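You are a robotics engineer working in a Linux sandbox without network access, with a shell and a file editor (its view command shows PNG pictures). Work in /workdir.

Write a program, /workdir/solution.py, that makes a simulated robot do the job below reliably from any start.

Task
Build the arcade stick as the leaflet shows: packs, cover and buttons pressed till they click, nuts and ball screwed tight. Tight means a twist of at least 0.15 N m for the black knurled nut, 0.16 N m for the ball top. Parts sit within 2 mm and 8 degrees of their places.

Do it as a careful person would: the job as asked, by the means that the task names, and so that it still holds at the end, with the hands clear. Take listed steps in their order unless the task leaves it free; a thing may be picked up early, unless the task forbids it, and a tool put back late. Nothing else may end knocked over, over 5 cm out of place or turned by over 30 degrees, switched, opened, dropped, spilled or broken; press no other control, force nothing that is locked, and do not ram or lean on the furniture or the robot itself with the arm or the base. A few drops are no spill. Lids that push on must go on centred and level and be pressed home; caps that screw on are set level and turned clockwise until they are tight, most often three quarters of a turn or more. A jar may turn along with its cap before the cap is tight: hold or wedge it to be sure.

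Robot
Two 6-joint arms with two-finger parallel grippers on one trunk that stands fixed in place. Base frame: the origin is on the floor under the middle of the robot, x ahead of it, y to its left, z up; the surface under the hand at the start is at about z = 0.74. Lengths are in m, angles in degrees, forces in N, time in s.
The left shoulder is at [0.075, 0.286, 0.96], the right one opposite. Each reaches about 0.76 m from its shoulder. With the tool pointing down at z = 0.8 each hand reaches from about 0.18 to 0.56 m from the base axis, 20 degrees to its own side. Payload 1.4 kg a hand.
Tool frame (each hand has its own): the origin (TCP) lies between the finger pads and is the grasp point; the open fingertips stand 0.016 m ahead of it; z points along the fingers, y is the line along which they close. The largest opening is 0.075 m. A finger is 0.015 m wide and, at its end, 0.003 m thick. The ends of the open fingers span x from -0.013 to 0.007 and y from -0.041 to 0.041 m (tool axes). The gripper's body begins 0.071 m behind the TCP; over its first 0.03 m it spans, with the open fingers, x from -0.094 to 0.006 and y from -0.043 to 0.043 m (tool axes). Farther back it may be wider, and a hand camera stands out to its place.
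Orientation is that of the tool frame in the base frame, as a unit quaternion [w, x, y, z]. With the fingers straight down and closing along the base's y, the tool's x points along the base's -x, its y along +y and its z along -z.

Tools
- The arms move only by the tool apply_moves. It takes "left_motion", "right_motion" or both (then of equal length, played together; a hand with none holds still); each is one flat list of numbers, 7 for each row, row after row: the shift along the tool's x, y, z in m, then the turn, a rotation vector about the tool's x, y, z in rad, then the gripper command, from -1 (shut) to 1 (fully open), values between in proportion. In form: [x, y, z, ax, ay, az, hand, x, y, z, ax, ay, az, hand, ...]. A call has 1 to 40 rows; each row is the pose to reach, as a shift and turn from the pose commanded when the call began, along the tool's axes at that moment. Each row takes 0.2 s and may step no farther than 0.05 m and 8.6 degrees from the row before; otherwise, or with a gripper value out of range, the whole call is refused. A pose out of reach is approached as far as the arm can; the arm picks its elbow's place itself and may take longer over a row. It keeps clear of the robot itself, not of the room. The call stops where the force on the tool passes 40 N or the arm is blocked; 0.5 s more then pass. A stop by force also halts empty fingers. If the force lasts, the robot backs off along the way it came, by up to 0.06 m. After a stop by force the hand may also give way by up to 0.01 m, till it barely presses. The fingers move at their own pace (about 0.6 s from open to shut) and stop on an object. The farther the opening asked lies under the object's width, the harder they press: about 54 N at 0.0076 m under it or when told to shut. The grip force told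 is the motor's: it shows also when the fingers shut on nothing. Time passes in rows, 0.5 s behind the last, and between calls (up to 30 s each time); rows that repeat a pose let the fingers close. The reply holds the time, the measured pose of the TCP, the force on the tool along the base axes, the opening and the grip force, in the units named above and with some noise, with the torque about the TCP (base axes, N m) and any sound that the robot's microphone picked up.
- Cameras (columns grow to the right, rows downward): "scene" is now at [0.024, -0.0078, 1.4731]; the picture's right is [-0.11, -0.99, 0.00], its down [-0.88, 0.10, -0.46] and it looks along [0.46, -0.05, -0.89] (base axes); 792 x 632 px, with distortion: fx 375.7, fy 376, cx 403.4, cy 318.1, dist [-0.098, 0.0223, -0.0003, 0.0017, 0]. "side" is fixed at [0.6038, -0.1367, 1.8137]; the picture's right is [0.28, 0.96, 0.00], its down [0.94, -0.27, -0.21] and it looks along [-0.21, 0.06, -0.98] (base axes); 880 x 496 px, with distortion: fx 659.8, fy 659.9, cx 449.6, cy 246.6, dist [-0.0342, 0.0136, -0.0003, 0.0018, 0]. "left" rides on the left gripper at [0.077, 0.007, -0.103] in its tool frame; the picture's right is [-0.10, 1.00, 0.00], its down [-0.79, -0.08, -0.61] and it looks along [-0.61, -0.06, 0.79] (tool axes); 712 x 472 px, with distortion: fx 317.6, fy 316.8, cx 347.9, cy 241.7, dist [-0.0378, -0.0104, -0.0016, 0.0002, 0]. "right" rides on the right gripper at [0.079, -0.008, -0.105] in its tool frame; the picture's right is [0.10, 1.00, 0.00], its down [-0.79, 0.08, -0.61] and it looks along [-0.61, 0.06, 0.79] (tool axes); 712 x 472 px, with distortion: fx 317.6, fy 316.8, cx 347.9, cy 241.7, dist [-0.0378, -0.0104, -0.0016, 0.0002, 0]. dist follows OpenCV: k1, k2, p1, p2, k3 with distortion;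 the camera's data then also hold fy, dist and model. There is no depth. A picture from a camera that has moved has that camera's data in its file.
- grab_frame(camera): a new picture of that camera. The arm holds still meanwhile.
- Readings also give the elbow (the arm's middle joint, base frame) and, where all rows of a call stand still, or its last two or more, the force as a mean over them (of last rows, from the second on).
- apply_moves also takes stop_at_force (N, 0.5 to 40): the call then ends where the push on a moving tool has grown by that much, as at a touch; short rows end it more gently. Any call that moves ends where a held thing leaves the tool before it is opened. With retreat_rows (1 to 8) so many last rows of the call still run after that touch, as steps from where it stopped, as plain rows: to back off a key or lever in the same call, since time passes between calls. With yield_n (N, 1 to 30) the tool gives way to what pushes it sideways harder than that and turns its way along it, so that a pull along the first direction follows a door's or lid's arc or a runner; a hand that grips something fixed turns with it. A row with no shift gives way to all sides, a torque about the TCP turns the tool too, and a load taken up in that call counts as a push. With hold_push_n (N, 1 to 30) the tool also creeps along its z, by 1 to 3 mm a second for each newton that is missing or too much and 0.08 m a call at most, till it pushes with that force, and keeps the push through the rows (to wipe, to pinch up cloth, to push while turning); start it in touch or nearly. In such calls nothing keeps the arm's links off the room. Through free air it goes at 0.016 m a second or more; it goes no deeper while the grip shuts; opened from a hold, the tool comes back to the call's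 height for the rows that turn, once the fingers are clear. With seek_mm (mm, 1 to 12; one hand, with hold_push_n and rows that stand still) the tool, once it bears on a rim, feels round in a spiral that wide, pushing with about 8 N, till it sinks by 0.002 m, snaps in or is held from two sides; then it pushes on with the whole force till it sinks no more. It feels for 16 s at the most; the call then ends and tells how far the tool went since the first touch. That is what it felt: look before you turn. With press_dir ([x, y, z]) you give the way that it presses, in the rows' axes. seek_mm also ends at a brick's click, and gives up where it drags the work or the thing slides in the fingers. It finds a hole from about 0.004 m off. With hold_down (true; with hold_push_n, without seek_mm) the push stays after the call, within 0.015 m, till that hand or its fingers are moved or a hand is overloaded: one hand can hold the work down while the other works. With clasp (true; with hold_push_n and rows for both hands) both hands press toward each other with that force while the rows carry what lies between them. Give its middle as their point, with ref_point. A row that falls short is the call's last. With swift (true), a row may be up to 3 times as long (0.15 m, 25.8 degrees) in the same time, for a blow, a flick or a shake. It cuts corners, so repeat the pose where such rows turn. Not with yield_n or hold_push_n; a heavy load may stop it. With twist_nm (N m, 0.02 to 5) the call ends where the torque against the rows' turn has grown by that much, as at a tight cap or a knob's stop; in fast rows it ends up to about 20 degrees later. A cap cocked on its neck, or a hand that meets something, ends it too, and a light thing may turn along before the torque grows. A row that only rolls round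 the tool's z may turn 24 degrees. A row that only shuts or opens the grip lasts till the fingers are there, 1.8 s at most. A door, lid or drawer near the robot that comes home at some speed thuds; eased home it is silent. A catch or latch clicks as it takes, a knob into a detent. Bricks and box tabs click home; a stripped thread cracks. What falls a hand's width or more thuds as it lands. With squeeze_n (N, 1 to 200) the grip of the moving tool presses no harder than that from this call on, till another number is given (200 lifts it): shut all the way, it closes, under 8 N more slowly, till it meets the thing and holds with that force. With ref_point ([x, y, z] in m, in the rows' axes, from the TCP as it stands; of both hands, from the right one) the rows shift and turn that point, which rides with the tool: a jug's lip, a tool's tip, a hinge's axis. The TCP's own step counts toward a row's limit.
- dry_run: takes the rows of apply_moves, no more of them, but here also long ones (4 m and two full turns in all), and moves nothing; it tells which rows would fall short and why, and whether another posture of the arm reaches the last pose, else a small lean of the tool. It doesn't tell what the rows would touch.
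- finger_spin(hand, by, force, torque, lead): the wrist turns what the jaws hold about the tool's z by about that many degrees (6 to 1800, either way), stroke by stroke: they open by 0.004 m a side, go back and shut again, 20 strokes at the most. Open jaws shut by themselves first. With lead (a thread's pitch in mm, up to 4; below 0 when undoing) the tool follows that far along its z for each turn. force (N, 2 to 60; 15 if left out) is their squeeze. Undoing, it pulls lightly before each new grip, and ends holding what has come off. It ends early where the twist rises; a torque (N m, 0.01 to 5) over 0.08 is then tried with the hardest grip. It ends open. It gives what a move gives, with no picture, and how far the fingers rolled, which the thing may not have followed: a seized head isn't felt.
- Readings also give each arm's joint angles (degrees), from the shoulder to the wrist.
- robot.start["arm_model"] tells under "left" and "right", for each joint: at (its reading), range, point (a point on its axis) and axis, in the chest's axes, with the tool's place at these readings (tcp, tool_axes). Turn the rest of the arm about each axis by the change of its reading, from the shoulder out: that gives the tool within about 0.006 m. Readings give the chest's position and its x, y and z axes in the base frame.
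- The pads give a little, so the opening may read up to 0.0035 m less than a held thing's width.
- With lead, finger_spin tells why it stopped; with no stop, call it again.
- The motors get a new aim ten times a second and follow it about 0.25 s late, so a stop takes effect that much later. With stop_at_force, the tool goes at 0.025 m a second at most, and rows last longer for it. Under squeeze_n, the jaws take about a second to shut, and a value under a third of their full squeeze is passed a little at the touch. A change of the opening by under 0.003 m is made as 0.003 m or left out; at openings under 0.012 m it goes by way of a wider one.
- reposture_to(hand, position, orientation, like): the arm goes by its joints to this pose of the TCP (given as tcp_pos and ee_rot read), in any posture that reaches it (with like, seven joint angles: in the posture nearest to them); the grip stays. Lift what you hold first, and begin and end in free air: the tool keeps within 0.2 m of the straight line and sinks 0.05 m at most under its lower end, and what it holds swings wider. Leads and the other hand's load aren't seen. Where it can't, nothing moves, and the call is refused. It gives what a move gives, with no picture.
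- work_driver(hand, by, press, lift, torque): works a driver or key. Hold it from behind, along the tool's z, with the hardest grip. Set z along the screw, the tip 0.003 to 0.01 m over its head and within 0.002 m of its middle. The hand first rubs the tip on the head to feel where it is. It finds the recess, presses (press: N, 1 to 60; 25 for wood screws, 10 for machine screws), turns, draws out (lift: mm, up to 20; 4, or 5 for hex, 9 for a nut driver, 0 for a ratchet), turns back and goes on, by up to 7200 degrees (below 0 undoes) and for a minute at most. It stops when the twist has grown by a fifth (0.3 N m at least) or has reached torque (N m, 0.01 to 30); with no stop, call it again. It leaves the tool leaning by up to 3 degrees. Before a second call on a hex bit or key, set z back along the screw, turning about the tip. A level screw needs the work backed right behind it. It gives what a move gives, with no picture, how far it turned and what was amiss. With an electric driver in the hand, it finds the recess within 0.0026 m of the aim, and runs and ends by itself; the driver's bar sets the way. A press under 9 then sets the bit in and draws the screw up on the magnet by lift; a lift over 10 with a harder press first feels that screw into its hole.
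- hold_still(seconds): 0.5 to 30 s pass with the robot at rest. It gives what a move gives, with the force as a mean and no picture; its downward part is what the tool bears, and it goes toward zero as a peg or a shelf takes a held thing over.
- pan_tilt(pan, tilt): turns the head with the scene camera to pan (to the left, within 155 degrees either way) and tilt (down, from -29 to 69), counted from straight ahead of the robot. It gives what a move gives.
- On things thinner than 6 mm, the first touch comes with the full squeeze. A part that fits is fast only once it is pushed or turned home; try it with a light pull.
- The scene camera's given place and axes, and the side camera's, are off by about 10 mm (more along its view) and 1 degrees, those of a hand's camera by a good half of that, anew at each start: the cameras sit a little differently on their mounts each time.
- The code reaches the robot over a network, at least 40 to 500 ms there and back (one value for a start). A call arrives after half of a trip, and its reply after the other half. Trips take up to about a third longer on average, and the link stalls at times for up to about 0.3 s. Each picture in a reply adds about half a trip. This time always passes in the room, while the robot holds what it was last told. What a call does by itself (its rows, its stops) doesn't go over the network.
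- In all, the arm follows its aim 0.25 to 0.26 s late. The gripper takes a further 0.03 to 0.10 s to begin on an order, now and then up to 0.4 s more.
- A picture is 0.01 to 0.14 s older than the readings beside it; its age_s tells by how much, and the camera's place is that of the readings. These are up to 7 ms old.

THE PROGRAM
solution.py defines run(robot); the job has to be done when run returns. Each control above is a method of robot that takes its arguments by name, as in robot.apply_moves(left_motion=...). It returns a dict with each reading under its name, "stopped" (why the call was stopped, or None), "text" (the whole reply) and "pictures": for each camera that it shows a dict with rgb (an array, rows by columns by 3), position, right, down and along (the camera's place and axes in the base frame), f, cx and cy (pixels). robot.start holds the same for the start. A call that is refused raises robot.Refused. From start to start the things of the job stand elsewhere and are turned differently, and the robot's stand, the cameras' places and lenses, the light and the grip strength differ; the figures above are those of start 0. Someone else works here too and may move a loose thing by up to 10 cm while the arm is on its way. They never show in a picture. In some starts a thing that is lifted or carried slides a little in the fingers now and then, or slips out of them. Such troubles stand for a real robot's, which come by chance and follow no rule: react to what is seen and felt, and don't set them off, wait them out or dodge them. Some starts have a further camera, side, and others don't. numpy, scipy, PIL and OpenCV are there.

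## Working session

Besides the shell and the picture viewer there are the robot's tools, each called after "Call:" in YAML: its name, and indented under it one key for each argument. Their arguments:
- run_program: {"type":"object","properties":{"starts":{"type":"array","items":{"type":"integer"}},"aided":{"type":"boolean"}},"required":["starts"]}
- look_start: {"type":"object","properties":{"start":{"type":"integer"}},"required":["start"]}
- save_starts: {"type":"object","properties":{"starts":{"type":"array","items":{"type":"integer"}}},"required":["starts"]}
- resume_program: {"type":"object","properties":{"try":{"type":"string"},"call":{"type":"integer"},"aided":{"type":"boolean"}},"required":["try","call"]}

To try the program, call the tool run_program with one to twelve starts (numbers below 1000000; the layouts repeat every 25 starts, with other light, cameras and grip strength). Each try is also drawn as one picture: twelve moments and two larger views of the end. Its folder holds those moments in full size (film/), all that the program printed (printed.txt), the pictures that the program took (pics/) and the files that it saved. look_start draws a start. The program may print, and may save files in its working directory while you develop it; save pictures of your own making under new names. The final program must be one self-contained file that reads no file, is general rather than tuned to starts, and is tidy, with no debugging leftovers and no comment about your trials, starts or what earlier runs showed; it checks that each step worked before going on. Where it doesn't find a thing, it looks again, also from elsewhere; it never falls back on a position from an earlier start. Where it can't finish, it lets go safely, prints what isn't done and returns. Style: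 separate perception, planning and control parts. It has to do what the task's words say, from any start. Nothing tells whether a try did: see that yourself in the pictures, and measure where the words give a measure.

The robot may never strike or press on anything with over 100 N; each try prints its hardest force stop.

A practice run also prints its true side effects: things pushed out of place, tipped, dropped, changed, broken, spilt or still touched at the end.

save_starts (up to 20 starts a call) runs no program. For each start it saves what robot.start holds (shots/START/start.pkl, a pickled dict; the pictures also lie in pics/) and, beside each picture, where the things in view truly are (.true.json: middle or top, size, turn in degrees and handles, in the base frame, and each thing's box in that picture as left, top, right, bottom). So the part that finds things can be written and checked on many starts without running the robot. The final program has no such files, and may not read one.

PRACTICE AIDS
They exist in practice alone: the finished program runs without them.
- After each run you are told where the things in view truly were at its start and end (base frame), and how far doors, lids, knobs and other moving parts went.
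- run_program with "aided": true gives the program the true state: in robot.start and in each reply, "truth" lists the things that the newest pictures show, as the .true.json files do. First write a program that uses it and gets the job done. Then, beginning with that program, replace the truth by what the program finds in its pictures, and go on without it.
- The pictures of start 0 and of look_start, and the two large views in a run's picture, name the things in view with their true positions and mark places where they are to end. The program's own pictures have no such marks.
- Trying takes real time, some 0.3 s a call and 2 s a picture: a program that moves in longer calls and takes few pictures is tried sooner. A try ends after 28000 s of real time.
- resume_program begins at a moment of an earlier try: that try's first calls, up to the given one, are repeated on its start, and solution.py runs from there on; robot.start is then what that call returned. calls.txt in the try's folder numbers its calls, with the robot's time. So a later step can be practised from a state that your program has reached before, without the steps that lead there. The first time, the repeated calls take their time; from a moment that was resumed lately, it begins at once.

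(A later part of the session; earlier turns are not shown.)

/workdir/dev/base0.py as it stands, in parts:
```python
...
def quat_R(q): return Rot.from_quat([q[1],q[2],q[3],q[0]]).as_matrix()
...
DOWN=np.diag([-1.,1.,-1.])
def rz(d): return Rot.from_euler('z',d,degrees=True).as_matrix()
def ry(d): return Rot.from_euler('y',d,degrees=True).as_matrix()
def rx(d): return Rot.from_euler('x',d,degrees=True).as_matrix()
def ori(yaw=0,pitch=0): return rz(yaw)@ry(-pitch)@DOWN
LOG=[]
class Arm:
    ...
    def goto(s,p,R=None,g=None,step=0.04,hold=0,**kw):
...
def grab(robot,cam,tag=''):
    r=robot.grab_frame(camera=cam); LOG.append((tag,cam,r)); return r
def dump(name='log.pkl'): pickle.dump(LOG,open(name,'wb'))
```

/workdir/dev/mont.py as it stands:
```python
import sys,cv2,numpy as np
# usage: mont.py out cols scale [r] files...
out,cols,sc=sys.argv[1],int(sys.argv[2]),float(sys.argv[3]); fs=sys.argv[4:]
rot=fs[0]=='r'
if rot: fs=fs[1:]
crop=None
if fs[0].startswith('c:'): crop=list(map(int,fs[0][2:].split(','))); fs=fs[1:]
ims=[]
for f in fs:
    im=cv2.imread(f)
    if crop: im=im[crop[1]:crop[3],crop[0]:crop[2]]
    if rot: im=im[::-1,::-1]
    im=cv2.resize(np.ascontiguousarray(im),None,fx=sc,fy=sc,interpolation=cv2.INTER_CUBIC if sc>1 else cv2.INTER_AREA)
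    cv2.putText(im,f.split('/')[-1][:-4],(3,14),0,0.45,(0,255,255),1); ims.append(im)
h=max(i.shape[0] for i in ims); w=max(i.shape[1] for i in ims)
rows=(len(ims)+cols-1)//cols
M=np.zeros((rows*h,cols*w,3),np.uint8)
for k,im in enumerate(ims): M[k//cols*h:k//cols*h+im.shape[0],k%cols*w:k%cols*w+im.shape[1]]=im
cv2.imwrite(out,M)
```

View /workdir/v/a.png

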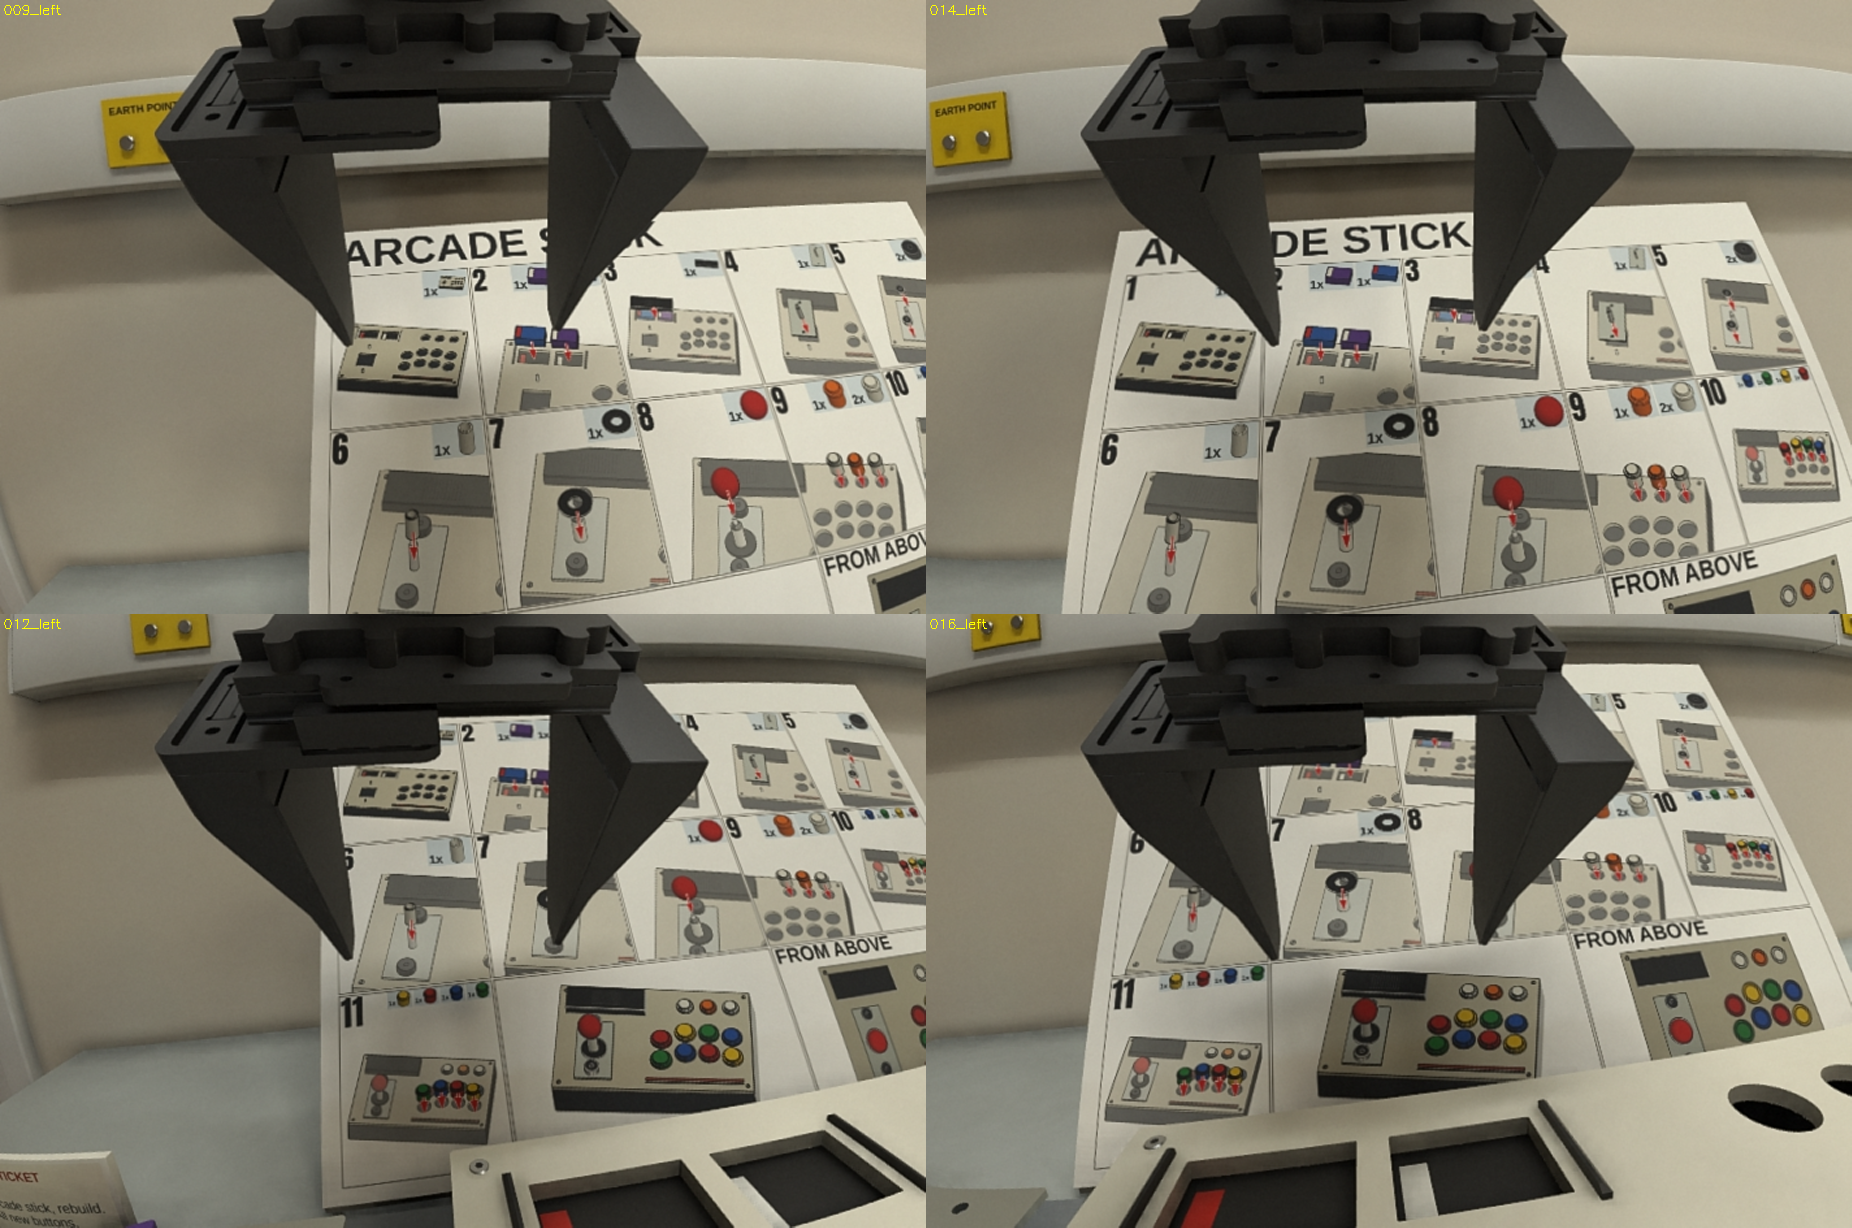

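```bash
cd /workdir; cat > dev/kin0.py <<'EOF'
class Kin:
    J=[0,1,3,4,5,6]
    def __init__(s,start,hand):
        m=start['arm_model'][hand]; c=np.array([0,0,0.96])
        s.at=np.radians(np.array(m['at'])[s.J]); s.rng=np.radians(np.array(m['range'])[s.J])
        s.pt=np.array(m['point'])[s.J]+c; s.ax=np.array(m['axis'])[s.J]; s.ax/=np.linalg.norm(s.ax,axis=1)[:,None]
        s.T0=np.eye(4); s.T0[:3,3]=np.array(m['tcp'])+c; s.T0[:3,:3]=Rot.from_matrix(np.array(m['tool_axes']).T).as_matrix()
    def fk(s,q,jac=False):
        R=np.eye(3); t=np.zeros(3); A=[];P=[]
        for i in range(6):
            A.append(R@s.ax[i]); P.append(R@s.pt[i]+t)
            r=Rot.from_rotvec(s.ax[i]*(q[i]-s.at[i])).as_matrix()
            t=t+R@(s.pt[i]-r@s.pt[i]); R=R@r
        p=R@s.T0[:3,3]+t; Rt=R@s.T0[:3,:3]
        if jac:
            A=np.array(A);P=np.array(P); return p,Rt,np.vstack([np.cross(A,p-P).T,A.T])
        return p,Rt
    def ik(s,p,R,q0=None):
        q=np.radians([0,20,90,70,90,0]) if q0 is None else q0.copy()
        for it in range(60):
            pp,RR,J=s.fk(q,True); e=np.r_[p-pp,0.2*Rot.from_matrix(R@RR.T).as_rotvec()]; J=J.copy(); J[3:]*=0.2
            if np.linalg.norm(e)<1e-5: break
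            dq=J.T@np.linalg.solve(J@J.T+1e-4*np.eye(6),e); dq*=min(1,0.4/np.abs(dq).max()); q=np.clip(q+dq,s.rng[:,0],s.rng[:,1])
        return q,np.linalg.norm(e)
EOF
cat > /tmp/t.py <<'EOF'
exec(open('dev/base0.py').read()); exec(open('dev/kin0.py').read())
import re
st=pickle.load(open('shots/0/start.pkl','rb'))
np.set_printoptions(precision=4,suppress=True,linewidth=150)
for h in ('left','right'):
  for i in (0,5):
    s2=pickle.load(open(f'shots/{i}/start.pkl','rb'))
    k=Kin(s2,h); q=np.radians([0,0,90,0,90,0])
    p,R,J=k.fk(q,True); print(h,p,R.ravel())
    Rr=np.eye(3); t=np.zeros(3)
    for j in range(6):
        if i==0: print('   ',Rr@k.ax[j],Rr@k.pt[j]+t)
        r=Rot.from_rotvec(k.ax[j]*(q[j]-k.at[j])).as_matrix(); t=t+Rr@(k.pt[j]-r@k.pt[j]); Rr=Rr@r
k=Kin(st,'left')
for i in range(25):
    s2=pickle.load(open(f'shots/{i}/start.pkl','rb'))
    o=[]
    for h in ('left','right'):
        k=Kin(st,h); p,R=k.fk(np.radians(np.array(s2['arm_model'][h]['at'])[k.J])); o.append((np.array(s2[h+'_tcp_pos']),np.round((p-s2[h+'_tcp_pos'])*1000,1), round(np.degrees(Rot.from_matrix(quat_R(s2[h+'_ee_rot'])@DOWN.T).magnitude()))))
    p=s2['pictures']
    print(i,*o[0],*o[1],s2['head pan, tilt'],[ (c[0:2],p[c]['f']) for c in p])
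for r in pickle.load(open('runs/003_start0/log.pkl','rb'))[2:3]: print({k:v for k,v in r[2].items() if k not in ('pictures','truth')})
EOF
python3 /tmp/t.py
```

```text
left [0.5654 0.3001 1.24  ] [-0.     -0.0001  1.      0.      1.      0.0001 -1.      0.     -0.    ]
    [ 0.  0. -1.] [0.06   0.3    0.9191]
    [-0.0001  1.      0.    ] [0.08   0.2999 0.96  ]
    [-0.0001  1.      0.    ] [0.08  0.3   1.224]
    [-0.0001  1.      0.    ] [0.325 0.3   1.284]
    [0.0001 0.     1.    ] [0.399  0.3001 1.3235]
    [-1. -0.  0.] [0.4343 0.3    1.284 ]
left [0.5653 0.3    1.2401] [-0.      0.      1.     -0.0001  1.     -0.     -1.     -0.0001 -0.    ]
right [ 0.5652 -0.3     1.2399] [-0.0001  0.      1.      0.      1.     -0.     -1.      0.     -0.0001]
    [0. 0. 1.] [ 0.06   -0.3     0.9191]
    [-0.  1.  0.] [ 0.08   -0.2999  0.96  ]
    [-0.  1. -0.] [ 0.08   -0.2999  1.224 ]
    [-0.  1. -0.] [ 0.325 -0.3    1.284]
    [-0.0001  0.     -1.    ] [ 0.399  -0.3     1.3235]
    [ 1.     -0.     -0.0002] [ 0.4343 -0.3     1.284 ]
right [ 0.5654 -0.2999  1.24  ] [ 0.     -0.      1.      0.0001  1.      0.     -1.      0.0001  0.    ]
0 [0.2639 0.0729 0.9839] [-0.1  0.   0. ] 1 [ 0.2518 -0.1045  1.0142] [ 0.  -0.1  0. ] 1 [-6.3, 62.7] [('sc', 375.7), ('ri', 317.6), ('le', 317.6), ('si', 659.8)]
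1 [0.3101 0.4153 0.9836] [-0.1  0.1  0.1] 1 [ 0.3158 -0.3494  0.9807] [-0.1  0.2  0.1] 1 [13.9, 65.2] [('sc', 446.5), ('ri', 317.6), ('le', 317.6), ('si', 659.8)]
2 [0.2879 0.2667 0.9833] [0.1 0.1 0.1] 1 [ 0.2986 -0.4055  0.9826] [-0.1  0.1 -0. ] 1 [4.5, 58.7] [('sc', 462.7), ('ri', 317.6), ('le', 317.6), ('si', 659.8)]
3 [0.3112 0.1174 0.9848] [ 0.1 -0.1 -0.1] 1 [ 0.2451 -0.4851  0.9821] [-0.5  0.1  0. ] 0 [-9.0, 60.6] [('sc', 412.7), ('ri', 317.6), ('le', 317.6), ('si', 659.8)]
4 [0.2643 0.4541 1.0016] [ 0.2 -0.2 -0.1] 1 [ 0.2611 -0.4697  0.9826] [-0.2 -0.1 -0.2] 1 [-19.5, 58.5] [('sc', 383.0), ('ri', 317.6), ('le', 317.6), ('si', 627.3)]
5 [0.2836 0.1817 1.017 ] [-0.1 -0.  -0.2] 1 [ 0.2721 -0.018   0.9849] [-0.1 -0.  -0.2] 1 [12.0, 64.5] [('sc', 354.9), ('ri', 317.6), ('le', 317.6), ('si', 659.8)]
6 [0.3043 0.2502 0.9827] [ 0.2 -0.2  0.1] 1 [ 0.2664 -0.0543  0.9854] [-0.  -0.2 -0.2] 1 [-5.0, 58.3] [('sc', 352.6), ('ri', 317.6), ('le', 317.6), ('si', 515.6)]
7 [0.3084 0.1273 0.9846] [-0.1  0.1  0.1] 1 [ 0.2623 -0.4692  1.0256] [-0.2  0.  -0.2] 1 [-4.3, 58.1] [('sc', 423.5), ('ri', 317.6), ('le', 317.6), ('si', 606.9)]
8 [0.3098 0.1334 0.9837] [ 0.1 -0.2  0.1] 1 [ 0.2519 -0.4775  0.9814] [-0.3  0.1  0.2] 1 [-4.0, 55.7] [('sc', 367.2), ('ri', 317.6), ('le', 317.6), ('si', 541.8)]
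9 [0.2836 0.1751 1.033 ] [ 0.   0.1 -0.2] 1 [ 0.3182 -0.108   0.9845] [-0.2 -0.1 -0.1] 1 [4.8, 64.5] [('sc', 434.5), ('ri', 317.6), ('le', 317.6), ('si', 659.8)]
10 [0.2922 0.1619 0.9843] [-0.  -0.  -0.2] 1 [ 0.3166 -0.1027  0.9843] [-0.2 -0.1 -0. ] 1 [-6.2, 64.1] [('sc', 447.8), ('ri', 317.6), ('le', 317.6), ('si', 653.0)]
11 [0.2897 0.1672 0.9839] [-0.1  0.  -0.1] 1 [ 0.274  -0.0315  1.0056] [-0.1 -0.2 -0.1] 1 [6.9, 60.7] [('sc', 467.6), ('ri', 317.6), ('le', 317.6), ('si', 454.2)]
12 [0.3279 0.2242 0.9841] [-0.1  0.1 -0.1] 1 [ 0.2787 -0.4405  0.9813] [-0.2  0.1  0.1] 1 [-2.9, 67.0] [('sc', 384.4), ('ri', 317.6), ('le', 317.6), ('si', 659.8)]
13 [0.3241 0.3455 0.9842] [ 0. -0. -0.] 1 [ 0.2692 -0.0429  0.9851] [-0.2 -0.2 -0.1] 1 [0.7, 63.1] [('sc', 447.8), ('ri', 317.6), ('le', 317.6), ('si', 570.6)]
14 [0.2696 0.448  0.9822] [ 0.1 -0.1  0. ] 1 [ 0.2544 -0.4755  0.9818] [-0.2 -0.   0. ] 1 [-13.7, 50.3] [('sc', 349.0), ('ri', 317.6), ('le', 317.6), ('si', 631.3)]
15 [0.3238 0.2254 0.9844] [ 0.2 -0.3 -0.1] 1 [ 0.2927 -0.4116  0.981 ] [-0.2 -0.2 -0.1] 2 [2.6, 59.6] [('sc', 414.3), ('ri', 317.6), ('le', 317.6), ('si', 462.1)]
16 [0.3146 0.1124 0.9854] [-0.1 -0.3 -0.1] 1 [ 0.2942 -0.1569  0.9838] [-0.2 -0.3  0.1] 1 [5.0, 68.1] [('sc', 350.7), ('ri', 317.6), ('le', 317.6), ('si', 659.8)]
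17 [0.2687 0.0589 0.9843] [-0.  -0.1 -0.1] 1 [ 0.3331 -0.2126  0.9847] [-0.2 -0.1 -0.1] 1 [-11.3, 60.2] [('sc', 449.6), ('ri', 317.6), ('le', 317.6), ('si', 651.3)]
18 [0.314  0.3441 1.0194] [-0.  -0.  -0.1] 1 [0.2736 0.0129 0.9854] [-0.1 -0.1 -0.2] 2 [15.4, 64.0] [('sc', 449.5), ('ri', 317.6), ('le', 317.6), ('si', 659.8)]
19 [0.309  0.1325 0.984 ] [ 0.1 -0.2  0.2] 1 [ 0.295  -0.154   0.9844] [-0.2 -0.2  0.1] 1 [-15.7, 53.5] [('sc', 388.2), ('ri', 317.6), ('le', 317.6), ('si', 451.6)]
20 [0.3556 0.2251 0.9842] [ 0.2 -0.2 -0.1] 1 [ 0.2699 -0.055   0.9846] [-0.1  0.  -0.1] 1 [1.5, 59.6] [('sc', 341.4), ('ri', 317.6), ('le', 317.6), ('si', 487.6)]
21 [0.2532 0.4755 1.0068] [ 0.2 -0.   0.1] 1 [ 0.3149 -0.1139  0.9843] [ 0.2 -0.   0.1] 1 [-11.3, 54.0] [('sc', 373.3), ('ri', 317.6), ('le', 317.6), ('si', 659.8)]
22 [0.3096 0.2447 1.0135] [-0. -0.  0.] 0 [ 0.2878 -0.4257  0.9807] [-0.2  0.   0.2] 1 [6.0, 59.3] [('sc', 367.6), ('ri', 317.6), ('le', 317.6), ('si', 659.8)]
23 [0.2831 0.2751 0.9831] [-0.1  0.1 -0.2] 1 [ 0.2758 -0.0098  0.985 ] [-0.  -0.1  0.1] 1 [9.9, 57.1] [('sc', 339.6), ('ri', 317.6), ('le', 317.6), ('si', 487.1)]
24 [0.3161 0.2406 0.9837] [ 0.2  0.1 -0.1] 1 [ 0.2712 -0.0345  0.9853] [-0.1 -0.1 -0.2] 2 [4.1, 60.1] [('sc', 353.1), ('ri', 317.6), ('le', 317.6), ('si', 649.3)]
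{'stopped': None, 'text': 'taken', 'taken': ''}
```

```bash
cd /workdir; cat > dev/kin0.py <<'EOF'
QLIM=np.array([[-148,173],[-88,118],[2,175],[-88,88],[2,178],[-118,118]],float)
SIDE={'left':1.0,'right':-1.0}
def fk(hand,q):
    s=SIDE[hand]; a=np.radians(q)
    R=rz(-s*q[0]); p=np.array([0.06,0.3*s,0.96])+R@[0.02,0,0]
    R=R@ry(q[1]); p=p+R@[0,0,0.264]
    R=R@ry(q[2]-90); p=p+R@[0.245,0,0.06]
    R=R@ry(q[3]); p=p+R@[0.074,0,0]
    R=R@rz(s*(q[4]-90)); p=p+R@[0.1663,0,0]
    R=R@rx(-s*q[5])@np.array([[0,0,1.],[0,1,0],[-1,0,0]])
    return p,R
def ik(hand,p,R):
    s=SIDE[hand]; z=R[:,2]; w=np.asarray(p)-0.1663*z-[0.06,0.3*s,0.96]
    az=np.degrees(np.arctan2(w[1],w[0])); A=rz(az); zl=A.T@z; wl=A.T@w
    yaw=np.degrees(np.arcsin(np.clip(zl[1],-1,1))); pit=np.arctan2(-zl[2],zl[0])
    u=wl[0]-0.02-0.074*np.cos(pit); v=wl[2]+0.074*np.sin(pit)
    l1,l2=0.264,np.hypot(0.245,0.06); d=np.hypot(u,v)
    c=(d*d-l1*l1-l2*l2)/(2*l1*l2)
    if abs(c)>1: return None
    e=np.arccos(c); q2=np.degrees(np.arctan2(u,v)-np.arctan2(l2*np.sin(e),l1+l2*np.cos(e)))
    q3=np.degrees(e+np.arctan2(0.06,0.245)); q4=np.degrees(pit)-q2-(q3-90)
    M=(A@ry(np.degrees(pit))@rz(yaw)).T@R@np.array([[0,0,1.],[0,1,0],[-1,0,0]]).T
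    return np.array([-s*az,q2,q3,q4,90+s*yaw,-s*np.degrees(np.arctan2(M[2,1],M[1,1]))])
def ok(hand,p,R,m=2):
    q=ik(hand,p,R); return q is not None and (q>QLIM[:,0]+m).all() and (q<QLIM[:,1]-m).all() and q[2]>25
EOF
cat > /tmp/t.py <<'EOF'
exec(open('dev/base0.py').read()); exec(open('dev/kin0.py').read())
np.set_printoptions(precision=2,suppress=True,linewidth=150)
for i in (0,5,9):
    s=pickle.load(open(f'shots/{i}/start.pkl','rb'))
    for h in ('left','right'):
        q=np.array(s['arm_model'][h]['at'])[[0,1,3,4,5,6]]
        p,R=fk(h,q); print((p-s[h+'_tcp_pos'])*1000,np.degrees(Rot.from_matrix(R@quat_R(s[h+'_ee_rot']).T).as_rotvec()),ik(h,p,R)-q)
print(fk('left',[42.9, 68.2, 16.6, 60.2, 116.7, 34.5])[0]*1000,np.array([570-28.5,-130+54.9,970-42.1]))
for z in (0.76,0.8,0.85,0.9,0.95):
  for pit in (-30,-20,-10,0,10,20,30,45):
    rs=[r for r in np.arange(0.05,0.8,0.005) if ok('left',[0.06+r,0.3,z],ori(0,pit),1)]
    print(z,pit,np.round([rs[0],rs[-1]],3) if rs else None,end=' | ')
  print()
EOF
python3 /tmp/t.py
```

```text
[43.91 -0.18  0.38] [ 0.07 -0.    0.01] [-0.  0.  0. -0.  0.  0.]
[44.05  0.06  0.16] [ 0.02  0.   -0.1 ] [ 0. -0.  0. -0.  0.  0.]
[43.87 -0.15  0.39] [0.03 0.01 0.02] [ 0.  0. -0.  0.  0.  0.]
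[43.95  0.31 -0.12] [-0.01 -0.04  0.09] [ 0. -0. -0.  0.  0.  0.]
[44.04 -0.05 -0.02] [-0.    0.07 -0.04] [-0. -0. -0.  0.  0.  0.]
[43.9   0.22  0.62] [-0.04  0.01 -0.05] [ 0. -0.  0. -0.  0.  0.]
[573.34 -75.03 957.68] [541.5 -75.1 927.9]
0.76 -30 [0.05 0.39] | 0.76 -20 [0.05 0.44] | 0.76 -10 [0.06 0.49] | 0.76 0 [0.1  0.53] | 0.76 10 [0.14 0.57] | 0.76 20 [0.19 0.61] | 0.76 30 [0.23 0.65] | 0.76 45 [0.28 0.7 ] | 
0.8 -30 [0.05 0.36] | 0.8 -20 [0.05 0.42] | 0.8 -10 [0.05 0.48] | 0.8 0 [0.06 0.53] | 0.8 10 [0.11 0.56] | 0.8 20 [0.17 0.61] | 0.8 30 [0.22 0.65] | 0.8 45 [0.28 0.7 ] | 
0.85 -30 [0.05 0.33] | 0.85 -20 [0.05 0.4 ] | 0.85 -10 [0.05 0.46] | 0.85 0 [0.05 0.52] | 0.85 10 [0.05 0.56] | 0.85 20 [0.07 0.6 ] | 0.85 30 [0.12 0.64] | 0.85 45 [0.26 0.7 ] | 
0.9 -30 [0.05 0.27] | 0.9 -20 [0.05 0.35] | 0.9 -10 [0.05 0.42] | 0.9 0 [0.05 0.49] | 0.9 10 [0.05 0.54] | 0.9 20 [0.06 0.58] | 0.9 30 [0.1  0.63] | 0.9 45 [0.16 0.69] | 
0.95 -30 None | 0.95 -20 [0.12 0.25] | 0.95 -10 [0.09 0.37] | 0.95 0 [0.08 0.46] | 0.95 10 [0.07 0.52] | 0.95 20 [0.07 0.56] | 0.95 30 [0.09 0.61] | 0.95 45 [0.14 0.68] | 
```

```bash
cd /workdir; python3 - <<'EOF'
s=open('dev/kin0.py').read()
s=s.replace("    return p,R\n","    return p+0.044*R[:,0],R\n").replace("w=np.asarray(p)-0.1663*z-","w=np.asarray(p)-0.1663*z-0.044*R[:,0]-")
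s+='''
CAM={'left':np.array([0.077,0.007,-0.103]),'right':np.array([0.079,-0.008,-0.105])}
def view(arm,tgt,d,yaw,pitch=0,ang=16):
    R=ori(yaw,pitch); ray=np.array([-np.sin(np.radians(ang)),0,np.cos(np.radians(ang))])
    p=np.array(tgt)-R@(CAM[arm.h]+ray*d)
    if not ok(arm.h,p,R): print('UNREACH',tgt,yaw,pitch); return False
    arm.goto(p,R,hold=1); return True
'''
open('dev/kin0.py','w').write(s)
EOF
cat > dev/e2.py <<'EOF'
def snap(robot,arm,tag):
    r=grab(robot,arm.h,tag); LOG[-1]=(tag,arm.h,r,arm.last)
def run(robot):
    L,R=Arm(robot,'left'),Arm(robot,'right')
    R.goto([0.25,-0.5,1.0],ori(-30))
    def shots(A,tag,tgt,vs):
        for v in vs:
            if view(A,tgt,*v): snap(robot,A,tag)
    shots(L,'case',[0.40,-0.05,0.79],[(0.3,-40,0,22),(0.27,-90,0,20),(0.27,0,5,20)])
    shots(L,'lhole',[0.375,0.0,0.79],[(0.17,-40),(0.17,-110),(0.17,30),(0.2,-40,30)])
    shots(L,'bays',[0.47,0.0,0.79],[(0.17,-35,5),(0.17,-110),(0.17,30),(0.2,-20,35),(0.17,0,5)])
    L.goto([0.4,0.15,0.95],ori(-20))
    shots(L,'lever',[0.445,0.125,0.79],[(0.19,-20),(0.19,-90),(0.21,-20,40),(0.2,40,30)])
    shots(L,'enc',[0.49,0.2,0.76],[(0.21,-10),(0.2,60)])
    shots(L,'batt',[0.45,0.285,0.76],[(0.19,0),(0.22,0,35)])
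    shots(L,'ball',[0.313,0.333,0.76],[(0.17,0),(0.17,80),(0.17,-80),(0.18,0,35)])
    shots(L,'washer',[0.335,0.165,0.76],[(0.17,-20),(0.18,-20,40)])
    shots(L,'cover',[0.27,0.19,0.76],[(0.16,-20),(0.16,-90),(0.18,-90,35)])
    shots(L,'nut',[0.264,0.102,0.76],[(0.15,-40),(0.15,-50,35)])
    L.goto([0.25,0.4,0.95],ori(10))
    for g in (0.5,0,-0.5,-1): L.goto(L.p,g=g,hold=4); snap(robot,L,'fing'); print(L.last['left_gripper_width'])
    shots(R,'holes',[0.40,-0.14,0.79],[(0.3,20,0,22),(0.2,20,0,20),(0.2,90,0,20),(0.2,-40,0,20),(0.22,20,30,20)])
    shots(R,'sleeve',[0.262,-0.114,0.76],[(0.16,40),(0.17,40,35)])
    shots(R,'btn',[0.228,-0.22,0.76],[(0.16,20),(0.18,20,25)])
    shots(R,'btn',[0.3,-0.32,0.76],[(0.16,0),(0.18,0,40)])
    R.goto([0.45,-0.4,0.88],ori(0,10))
    shots(R,'lying',[0.56,-0.41,0.755],[(0.16,-10,15),(0.16,-80,10),(0.16,70,0)])
    for g in (0.5,0,-0.5,-1): R.goto([0.3,-0.45,0.95],ori(0),g=g,hold=4); snap(robot,R,'fing'); print(R.last['right_gripper_width'])
    dump()
EOF
cat dev/base0.py dev/kin0.py dev/e2.py > solution.py
```

```text
(no output)
```

Call:
run_program:
  starts: [0]

```text
start 0: the program ran to its end; ended at 121 s after 94 calls; force stops 0; side effects: none; picture: runs/004_start0/film.png
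truly, at the start (base frame, m): lever unit middle [0.445, 0.125, 0.782], turned -90.0 degrees; shaft sleeve middle [0.262, -0.114, 0.762], turned 94.0 degrees; dust washer middle [0.335, 0.165, 0.758], turned -90.0 degrees; battery pack middle [0.45, 0.285, 0.756], turned 158.0 degrees; encoder module middle [0.491, 0.185, 0.757], turned 19.0 degrees; bay cover middle [0.27, 0.19, 0.755], turned -90.0 degrees; black knurled nut middle [0.296, -0.308, 0.755], turned 8.0 degrees; black knurled nut middle [0.264, 0.102, 0.755], turned -106.0 degrees; ball top middle [0.313, 0.333, 0.757], turned 159.0 degrees; small white button middle [0.407, -0.457, 0.762], turned -88.0 degrees; small orange button middle [0.228, -0.199, 0.762], turned 93.0 degrees; small white button middle [0.254, -0.441, 0.762], turned 30.0 degrees; large red button middle [0.468, -0.351, 0.762], turned 3.0 degrees; large yellow button middle [0.313, -0.438, 0.762], turned 146.0 degrees; large green button middle [0.404, -0.359, 0.762], turned 173.0 degrees; large blue button middle [0.246, -0.343, 0.762], turned 140.0 degrees
truly, at the end (base frame, m): lever unit middle [0.445, 0.125, 0.782], turned -90.0 degrees; shaft sleeve middle [0.262, -0.114, 0.762], turned 94.0 degrees; dust washer middle [0.335, 0.165, 0.758], turned -90.0 degrees; battery pack middle [0.45, 0.285, 0.756], turned 158.0 degrees; encoder module middle [0.491, 0.185, 0.757], turned 19.0 degrees; bay cover middle [0.27, 0.19, 0.755], turned -90.0 degrees; black knurled nut middle [0.296, -0.308, 0.755], turned 8.0 degrees; black knurled nut middle [0.264, 0.102, 0.755], turned -106.0 degrees; ball top middle [0.313, 0.334, 0.757], turned 158.0 degrees; small white button middle [0.407, -0.457, 0.762], turned -88.0 degrees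; small orange button middle [0.228, -0.199, 0.762], turned 93.0 degrees; small white button middle [0.254, -0.441, 0.762], turned 30.0 degrees; large red button middle [0.468, -0.351, 0.762], turned 3.0 degrees; large yellow button middle [0.313, -0.438, 0.762], turned 146.0 degrees; large green button middle [0.404, -0.359, 0.762], turned 173.0 degrees; large blue button middle [0.246, -0.343, 0.762], turned 140.0 degrees
133 -0.1407  0.8729] err mm [-1.9  0.2 -4.6] deg [-0.2  1.2  0.7] F [3.3, 1.3, 0.1] q [18.8, 34.5, 0.0, 85.2, 61.4, 89.8, 58.1] stop None pics []
right goto [ 0.3525 -0.1488  0.88  ] err mm [ 0.1 -2.5 -2.3] deg [-0.4  0.7 -0.9] F [1.5, 0.5, -0.6] q [28.2, 1.2, 0.0, 129.6, 20.2, 94.5, 7.9] stop None pics []
right goto [ 0.2836 -0.0854  0.8088] err mm [ 3.  -1.1  3. ] deg [ 0.2 -1.2 -0.7] F [-1.0, -1.7, 1.3] q [43.1, 27.6, 0.0, 110.2, 41.2, 90.7, 3.8] stop None pics []
right goto [ 0.2514 -0.1125  0.8263] err mm [-0.4 -0.8 -2. ] deg [-0.3  0.6  0.2] F [1.6, 1.8, -0.9] q [45.4, -7.4, 0.0, 154.8, -1.6, 92.7, 4.4] stop None pics []
right goto [ 0.2581 -0.2005  0.8088] err mm [ 0.1 -0.6 -1.1] deg [-0.1 -0.8  0.3] F [-2.2, -0.2, 1.0] q [25.8, 12.2, 0.0, 133.8, 33.3, 90.5, 5.5] stop None pics []
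right goto [ 0.2233 -0.2132  0.8341] err mm [ 3.3  1.  -2.9] deg [-0.9  3.3  0.1] F [3.9, 0.5, -1.2] q [28.5, -20.1, 0.0, 156.7, 22.0, 92.8, 7.9] stop None pics []
right goto [ 0.3349 -0.312   0.8088] err mm [ 3.1  1.5 -4.3] deg [-0.7  1.5  0. ] F [-1.4, 0.3, -0.3] q [-1.5, 24.7, 0.0, 117.3, 39.4, 90.7, -1.5] stop None pics []
right goto [ 0.2788 -0.312   0.831 ] err mm [ 5.7  1.  -4.1] deg [-1.   4.5 -0.2] F [2.0, 0.0, 0.0] q [-2.8, -21.3, 0.0, 163.8, 1.9, 89.3, -2.6] stop None pics []
right goto [ 0.45 -0.4   0.88] err mm [  9.5   5.4 -11.4] deg [-0.6  2.9 -0.3] F [-5.1, 1.2, -0.4] q [-12.4, 36.9, 0.0, 80.3, 55.8, 89.1, -12.1] stop None pics []
right goto [ 0.5821 -0.4058  0.8112] err mm [  8.4  -1.3 -16.1] deg [-0.8  2.2  0.1] F [1.6, -0.1, 0.6] q [-11.0, 79.7, 0.0, 16.8, 70.5, 90.9, -1.4] stop None pics []
UNREACH [0.56, -0.41, 0.755] -80 10
right goto [ 0.5644 -0.3745  0.8038] err mm [ 25.1 -32.2 -10.1] deg [  5.8 -12.6 -79.3] F [0.9, -0.9, 0.6] q [-11.0, 79.7, 0.0, 17.2, 70.5, 90.9, -1.4] stop None pics []
right goto [ 0.3  -0.45  0.95] err mm [143.6 300.6 -60.7] deg [  5.5 -11.2 -79.3] F [2.6, 0.9, 0.2] q [17.8, 23.1, 0.0, 97.8, 49.4, 96.0, 96.9] stop None pics []
0.056
right goto [ 0.3  -0.45  0.95] err mm [143.3 300.5 -60.9] deg [  5.4 -11.2 -79.5] F [2.1, 0.0, -0.2] q [17.8, 23.1, 0.0, 97.8, 49.4, 96.0, 97.1] stop None pics []
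0.0371
right goto [ 0.3  -0.45  0.95] err mm [143.1 300.5 -60.9] deg [  5.4 -11.2 -79.4] F [1.4, 0.3, 0.2] q [17.8, 23.0, 0.0, 97.8, 49.5, 96.0, 97.0] stop None pics []
0.019
right goto [ 0.3  -0.45  0.95] err mm [142.9 300.7 -60.8] deg [  5.2 -11.1 -79.6] F [1.4, 1.1, -0.7] q [17.9, 23.0, 0.0, 97.8, 49.5, 96.0, 97.3] stop None pics []
0.0
```

```bash
cd /workdir; python3 - <<'EOF'
import pickle,cv2,numpy as np,os
L=pickle.load(open('runs/004_start0/log.pkl','rb'))
os.makedirs('v/r4',exist_ok=True)
for i,(tag,cam,r,last) in enumerate(L):
    cv2.imwrite(f'v/r4/{i:02d}{tag}.png',r['pictures'][cam]['rgb'][...,::-1])
    if last['stopped']: print(i,last['text'])
print(sorted(os.listdir('v/r4')))
print(L[-5][3]['text'])
EOF
cut -c1-170 runs/004_start0/printed.txt | head -40; cd v/r4; python3 ../../dev/mont.py ../a.png 2 1.2 r 00* 04* 07* 10*
```

```text
['00lhole.png', '01lhole.png', '02lhole.png', '03lhole.png', '04bays.png', '05lever.png', '06lever.png', '07lever.png', '08lever.png', '09enc.png', '10enc.png', '11batt.png', '12batt.png', '13ball.png', '14ball.png', '15ball.png', '16ball.png', '17washer.png', '18washer.png', '19cover.png', '20cover.png', '21cover.png', '22nut.png', '23nut.png', '24fing.png', '25fing.png', '26fing.png', '27fing.png', '28holes.png', '29holes.png', '30holes.png', '31holes.png', '32holes.png', '33sleeve.png', '34sleeve.png', '35btn.png', '36btn.png', '37btn.png', '38btn.png', '39lying.png', '40lying.png', '41fing.png', '42fing.png', '43fing.png', '44fing.png']
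t: 111.1
left_tcp_pos: [0.2494, 0.3989, 0.9519]
left_ee_rot: [0.0, -0.089, 0.996, 0.003]
left_wrist_force: [-1.4, -0.5, 0.1]
left_ft_torque: [0.02, -0.07, -0.02]
left_gripper_width: 0.0
left_grasp_force: 41.2
left_joint angles: [-24.5, -3.2, 0.0, 114.2, 68.9, 90.3, -14.3]
left_elbow: [0.0651, 0.302, 1.224]
right_tcp_pos: [0.5895, -0.4067, 0.7937]
right_ee_rot: [0.109, 0.084, 0.99, -0.02]
right_wrist_force: [0.9, -0.9, 0.6]
right_ft_torque: [0.04, -0.03, 0.07]
right_gripper_width: 0.075
right_grasp_force: 0.0
right_joint angles: [-11.0, 79.7, 0.0, 17.2, 70.5, 90.9, -1.4]
right_elbow: [0.3351, -0.353, 1.007]
right hand out of reach, approached as far as the arm can: row 1 (row 1: the arm can't take that pose from this posture; short by 0.002 m and 7.0 degrees)
right joints allow a turn about the tool's z of: [120.0, -120.0]
chest position: [-0.0001, -0.0, 0.9599]
chest axes: [[1.0, 0.0, 0.0], [0.0, 1.0, 0.0], [0.0, 0.0, 1.0]]
head pan, tilt: [-6.3, 62.7]
right goto [ 0.25 -0.5   1.  ] err mm [-3.1  2.7  2. ] deg [-0.1  0.4 -0.3] F [-2.1, 3.6, -2.0] q [-44.1, 9.6, 0.0, 89.3, 81.4, 90.4, -13.9] stop None pics []
UNREACH [0.4, -0.05, 0.79] -40 0
UNREACH [0.4, -0.05, 0.79] -90 0
UNREACH [0.4, -0.05, 0.79] 0 5
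left goto [ 0.3936 -0.0247  0.8504] err mm [2.9 0.6 5. ] deg [-0.3 -0.5  0.6] F [-4.8, 4.8, 0.2] q [43.6, 64.1, 0.0, 35.0, 80.4, 90.2, 4.2] stop None pics []
left goto [ 0.3581 -0.0259  0.8504] err mm [ 0.8  2.6 -6.6] deg [0.9 0.7 0.7] F [2.0, -1.7, -1.3] q [52.1, 49.2, 0.0, 65.8, 66.1, 90.1, -57.3] stop None pics []
left goto [0.4046 0.009  0.8504] err mm [-2.5  1.3 -6.1] deg [ 0.8  1.  -0.8] F [2.8, -2.2, 0.3] q [35.2, 50.2, 0.0, 63.8, 67.3, 90.1, 64.5] stop None pics []
left goto [0.3508 0.0111 0.8782] err mm [ 2.2  1.3 -3.8] deg [0.5 0.4 0.7] F [2.1, -3.5, -0.8] q [45.2, 18.2, 0.0, 110.2, 22.4, 93.1, 5.1] stop None pics []
UNREACH [0.47, 0.0, 0.79] -35 5
UNREACH [0.47, 0.0, 0.79] -110 0
UNREACH [0.47, 0.0, 0.79] 30 0
left goto [0.4363 0.0048 0.8757] err mm [-4.  -1.6  1.8] deg [-0.1 -0.  -0.7] F [-2.0, 2.4, -1.0] q [41.0, 28.1, 0.0, 97.1, 21.4, 101.3, 16.9] stop None pics []
UNREACH [0.47, 0.0, 0.79] 0 5
left goto [0.4  0.15 0.95] err mm [-0.3  1.2  1.5] deg [ 0.3 -0.8 -0.2] F [-1.9, 1.1, -1.1] q [23.5, 32.1, 0.0, 69.7, 77.6, 90.6, 3.4] stop None pics []
left goto [0.4657 0.11   0.8696] err mm [0.5 5.6 4.4] deg [ 0.4 -0.5 -0. ] F [-3.8, 1.6, -0.9] q [24.2, 55.0, 0.0, 48.1, 76.5, 90.6, 4.1] stop None pics []
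left goto [0.438  0.1004 0.8696] err mm [-1.1  2.2 -5. ] deg [0.8 0.6 0.6] F [3.6, -1.9, 1.1] q [32.7, 44.2, 0.0, 69.9, 67.0, 90.2, -56.7] stop None pics []
left goto [0.3966 0.1351 0.878 ] err mm [-0.  -1.9 -2.8] deg [ 0.3  0.8 -0.6] F [2.6, -1.2, -0.2] q [27.7, 5.3, 0.0, 130.4, 5.4, 94.5, 5.5] stop None pics []
left goto [0.4298 0.1031 0.8782] err mm [-1.7  1.9  1.2] deg [-0.2 -0.1 -0.2] F [-1.4, 0.9, 1.1] q [33.8, 28.9, 0.0, 91.6, 50.1, 118.5, 71.2] stop None pics []
left goto [0.5076 0.1898 0.8589] err mm [-0.  -0.6  5.5] deg [ 0.3 -0.6  0.4] F [-3.8, 0.8, -1.0] q [13.7, 61.2, 0.0, 38.5, 79.8, 90.4, 4.0] stop None pics []
left goto [0.507  0.2154 0.8493] err mm [-3.4 -0.5 -6.7] deg [ 0.4  0.9 -0.4] F [1.5, -0.7, 0.2] q [5.9, 50.7, 0.0, 63.3, 67.0, 90.3, 65.5] stop None pics []
left goto [0.4746 0.278  0.8396] err mm [-2.  -1.3 -6.4] deg [0.2 0.9 0.1] F [2.4, 1.0, -0.4] q [3.0, 48.2, 0.0, 70.1, 62.7, 90.2, 3.1] stop None pics []
left goto [0.4012 0.278  0.8582] err mm [ 0.5  1.  -1.8] deg [-0.2  0.6 -0.2] F [0.8, -0.4, -0.1] q [4.1, 3.5, 0.0, 135.1, 7.1, 92.2, 3.4] stop None pics []
left goto [0.3431 0.326  0.8204] err mm [-1.7 -0.6  0.5] deg [ 0.3 -0.6  0.3] F [-1.0, -0.3, -0.2] q [-4.4, 21.5, 0.0, 117.0, 40.9, 90.3, -4.1] stop None pics []
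left goto [0.3251 0.3615 0.8204] err mm [ 0.4  0.5 -0.4] deg [ 0.1  0.7 -0.6] F [1.1, 0.4, 0.1] q [-20.8, 16.5, 0.0, 124.6, 39.5, 90.3, 58.6] stop None pics []
left goto [0.3113 0.3021 0.8204] err mm [-1.1  0.8 -1.3] deg [-0.1  0.8  0.7] F [1.2, -0.2, -1.0] q [8.8, 10.9, 0.0, 132.2, 37.7, 89.8, -70.6] stop None pics []
left goto [0.2953 0.326  0.8331] err mm [ 2.5 -1.9  1.3] deg [-0.1  0.1 -1. ] F [1.7, 0.3, 0.0] q [-8.1, -17.9, 0.0, 159.4, 3.9, 84.8, -7.4] stop None pics []
left goto [0.3609 0.1481 0.8204] err mm [-1.1  2.7  1.3] deg [ 0.4 -0.6  0.2] F [-2.5, 1.7, 0.5] q [25.9, 31.2, 0.0, 101.9, 46.4, 90.5, 6.1] stop None pics []
left goto [0.31   0.1666 0.8312] err mm [-0.3 -0.1 -0.5] deg [ 0.1  0.6 -0.2] F [1.9, -0.5, -0.7] q [30.7, -7.3, 0.0, 155.7, -7.3, 96.5, 8.2] stop None pics []
left goto [0.2985 0.1722 0.8108] err mm [-0.9  1.2  1.9] deg [ 0.2 -0.8 -0. ] F [-0.9, 0.6, 0.3] q [27.2, 20.1, 0.0, 121.4, 37.9, 90.6, 7.3] stop None pics []
left goto [0.263  0.1571 0.8108] err mm [-0.4  1.5 -0.9] deg [0.6 0.6 0.6] F [1.5, -0.8, -0.4] q [42.4, 14.9, 0.0, 129.8, 36.1, 90.0, -46.9] stop None pics []
left goto [0.263  0.2077 0.8331] err mm [ 3.2  0.8 -0.3] deg [ 0.4 -0.2  0.2] F [2.7, 0.2, -1.2] q [9.2, -4.2, 0.0, 145.9, 31.6, 56.0, -78.7] stop None pics []
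left goto [0.2868 0.0737 0.8012] err mm [-0.3 -0.3  1.4] deg [-0.8 -0.5 -0.1] F [-0.6, 1.0, -0.3] q [44.3, 30.4, 0.0, 108.2, 40.6, 89.7, 4.2] stop None pics []
left goto [0.2622 0.0932 0.8142] err mm [ 0.3  0.7 -1.6] deg [0.9 0.7 0.8] F [0.4, -0.8, -1.3] q [44.6, 0.6, 0.0, 151.1, -5.4, 87.4, -3.8] stop None pics []
left goto [0.25 0.4  0.95] err mm [-1.5 -2.3  0.2] deg [ 0.1 -0.3  0.2] F [-1.5, -1.0, -1.9] q [-24.5, -3.7, 0.0, 114.9, 68.5, 90.0, -14.3] stop None pics []
left goto [0.25 0.4  0.95] err mm [-1.4 -2.1  1. ] deg [ 0.1 -0.2  0.2] F [-1.0, -0.7, -0.8] q [-24.5, -3.5, 0.0, 114.6, 68.7, 90.0, -14.3] stop None pics []
0.056
left goto [0.25 0.4  0.95] err mm [-1.6 -1.4  1.1] deg [ 0.4 -0.1  0.2] F [-2.0, -0.1, -0.7] q [-24.5, -3.5, 0.0, 114.6, 68.7, 90.3, -14.3] stop None pics []
0.038
left goto [0.25 0.4  0.95] err mm [-1.7 -1.6  1. ] deg [0.3 0.  0.1] F [-0.9, -0.4, -0.8] q [-24.4, -3.4, 0.0, 114.5, 68.8, 90.3, -14.3] stop None pics []
0.019
```

View /workdir/v/a.png

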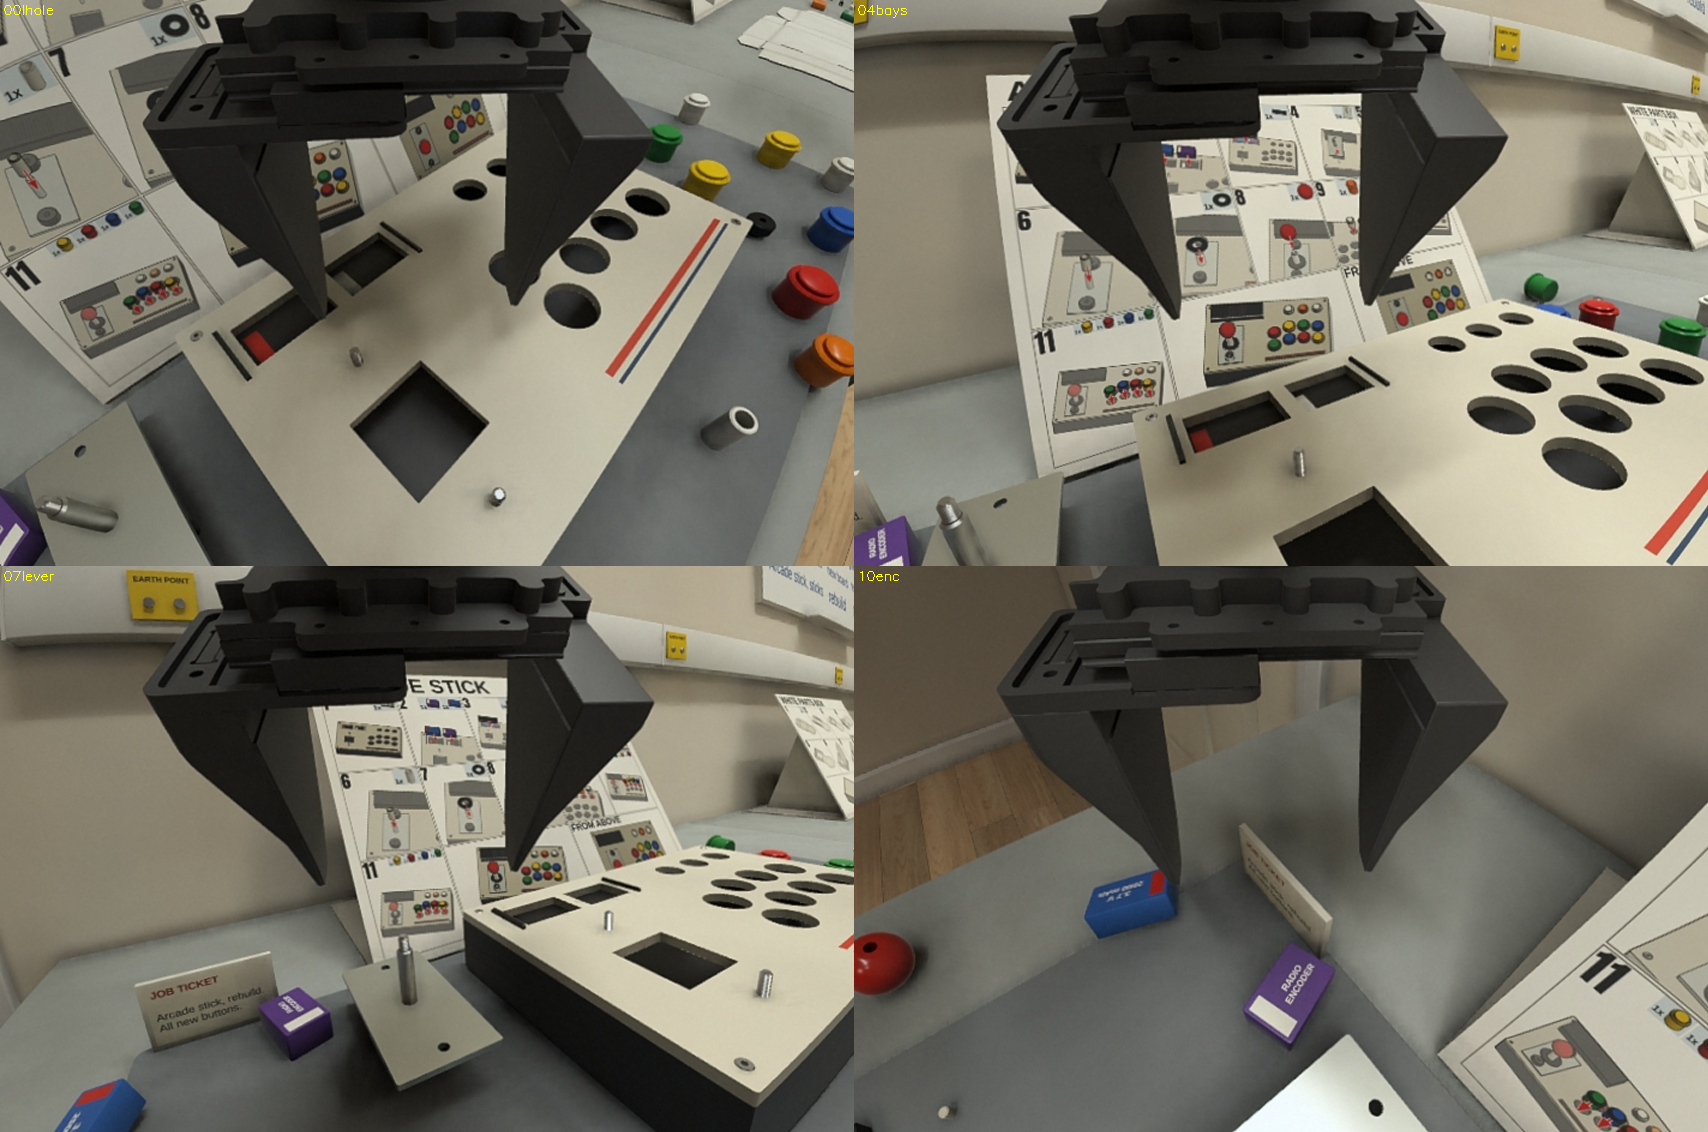

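```bash
cd /workdir/v/r4; python3 ../../dev/mont.py ../a.png 4 1.9 r c:230,20,470,220 11* 13* 14* 16* 17* 18* 22* 23* 33* 34* 35* 36* 38* 39* 05* 08*; python3 ../../dev/mont.py ../b.png 2 1.25 r 20* 21* 28* 27*
```

```text
(no output)
```

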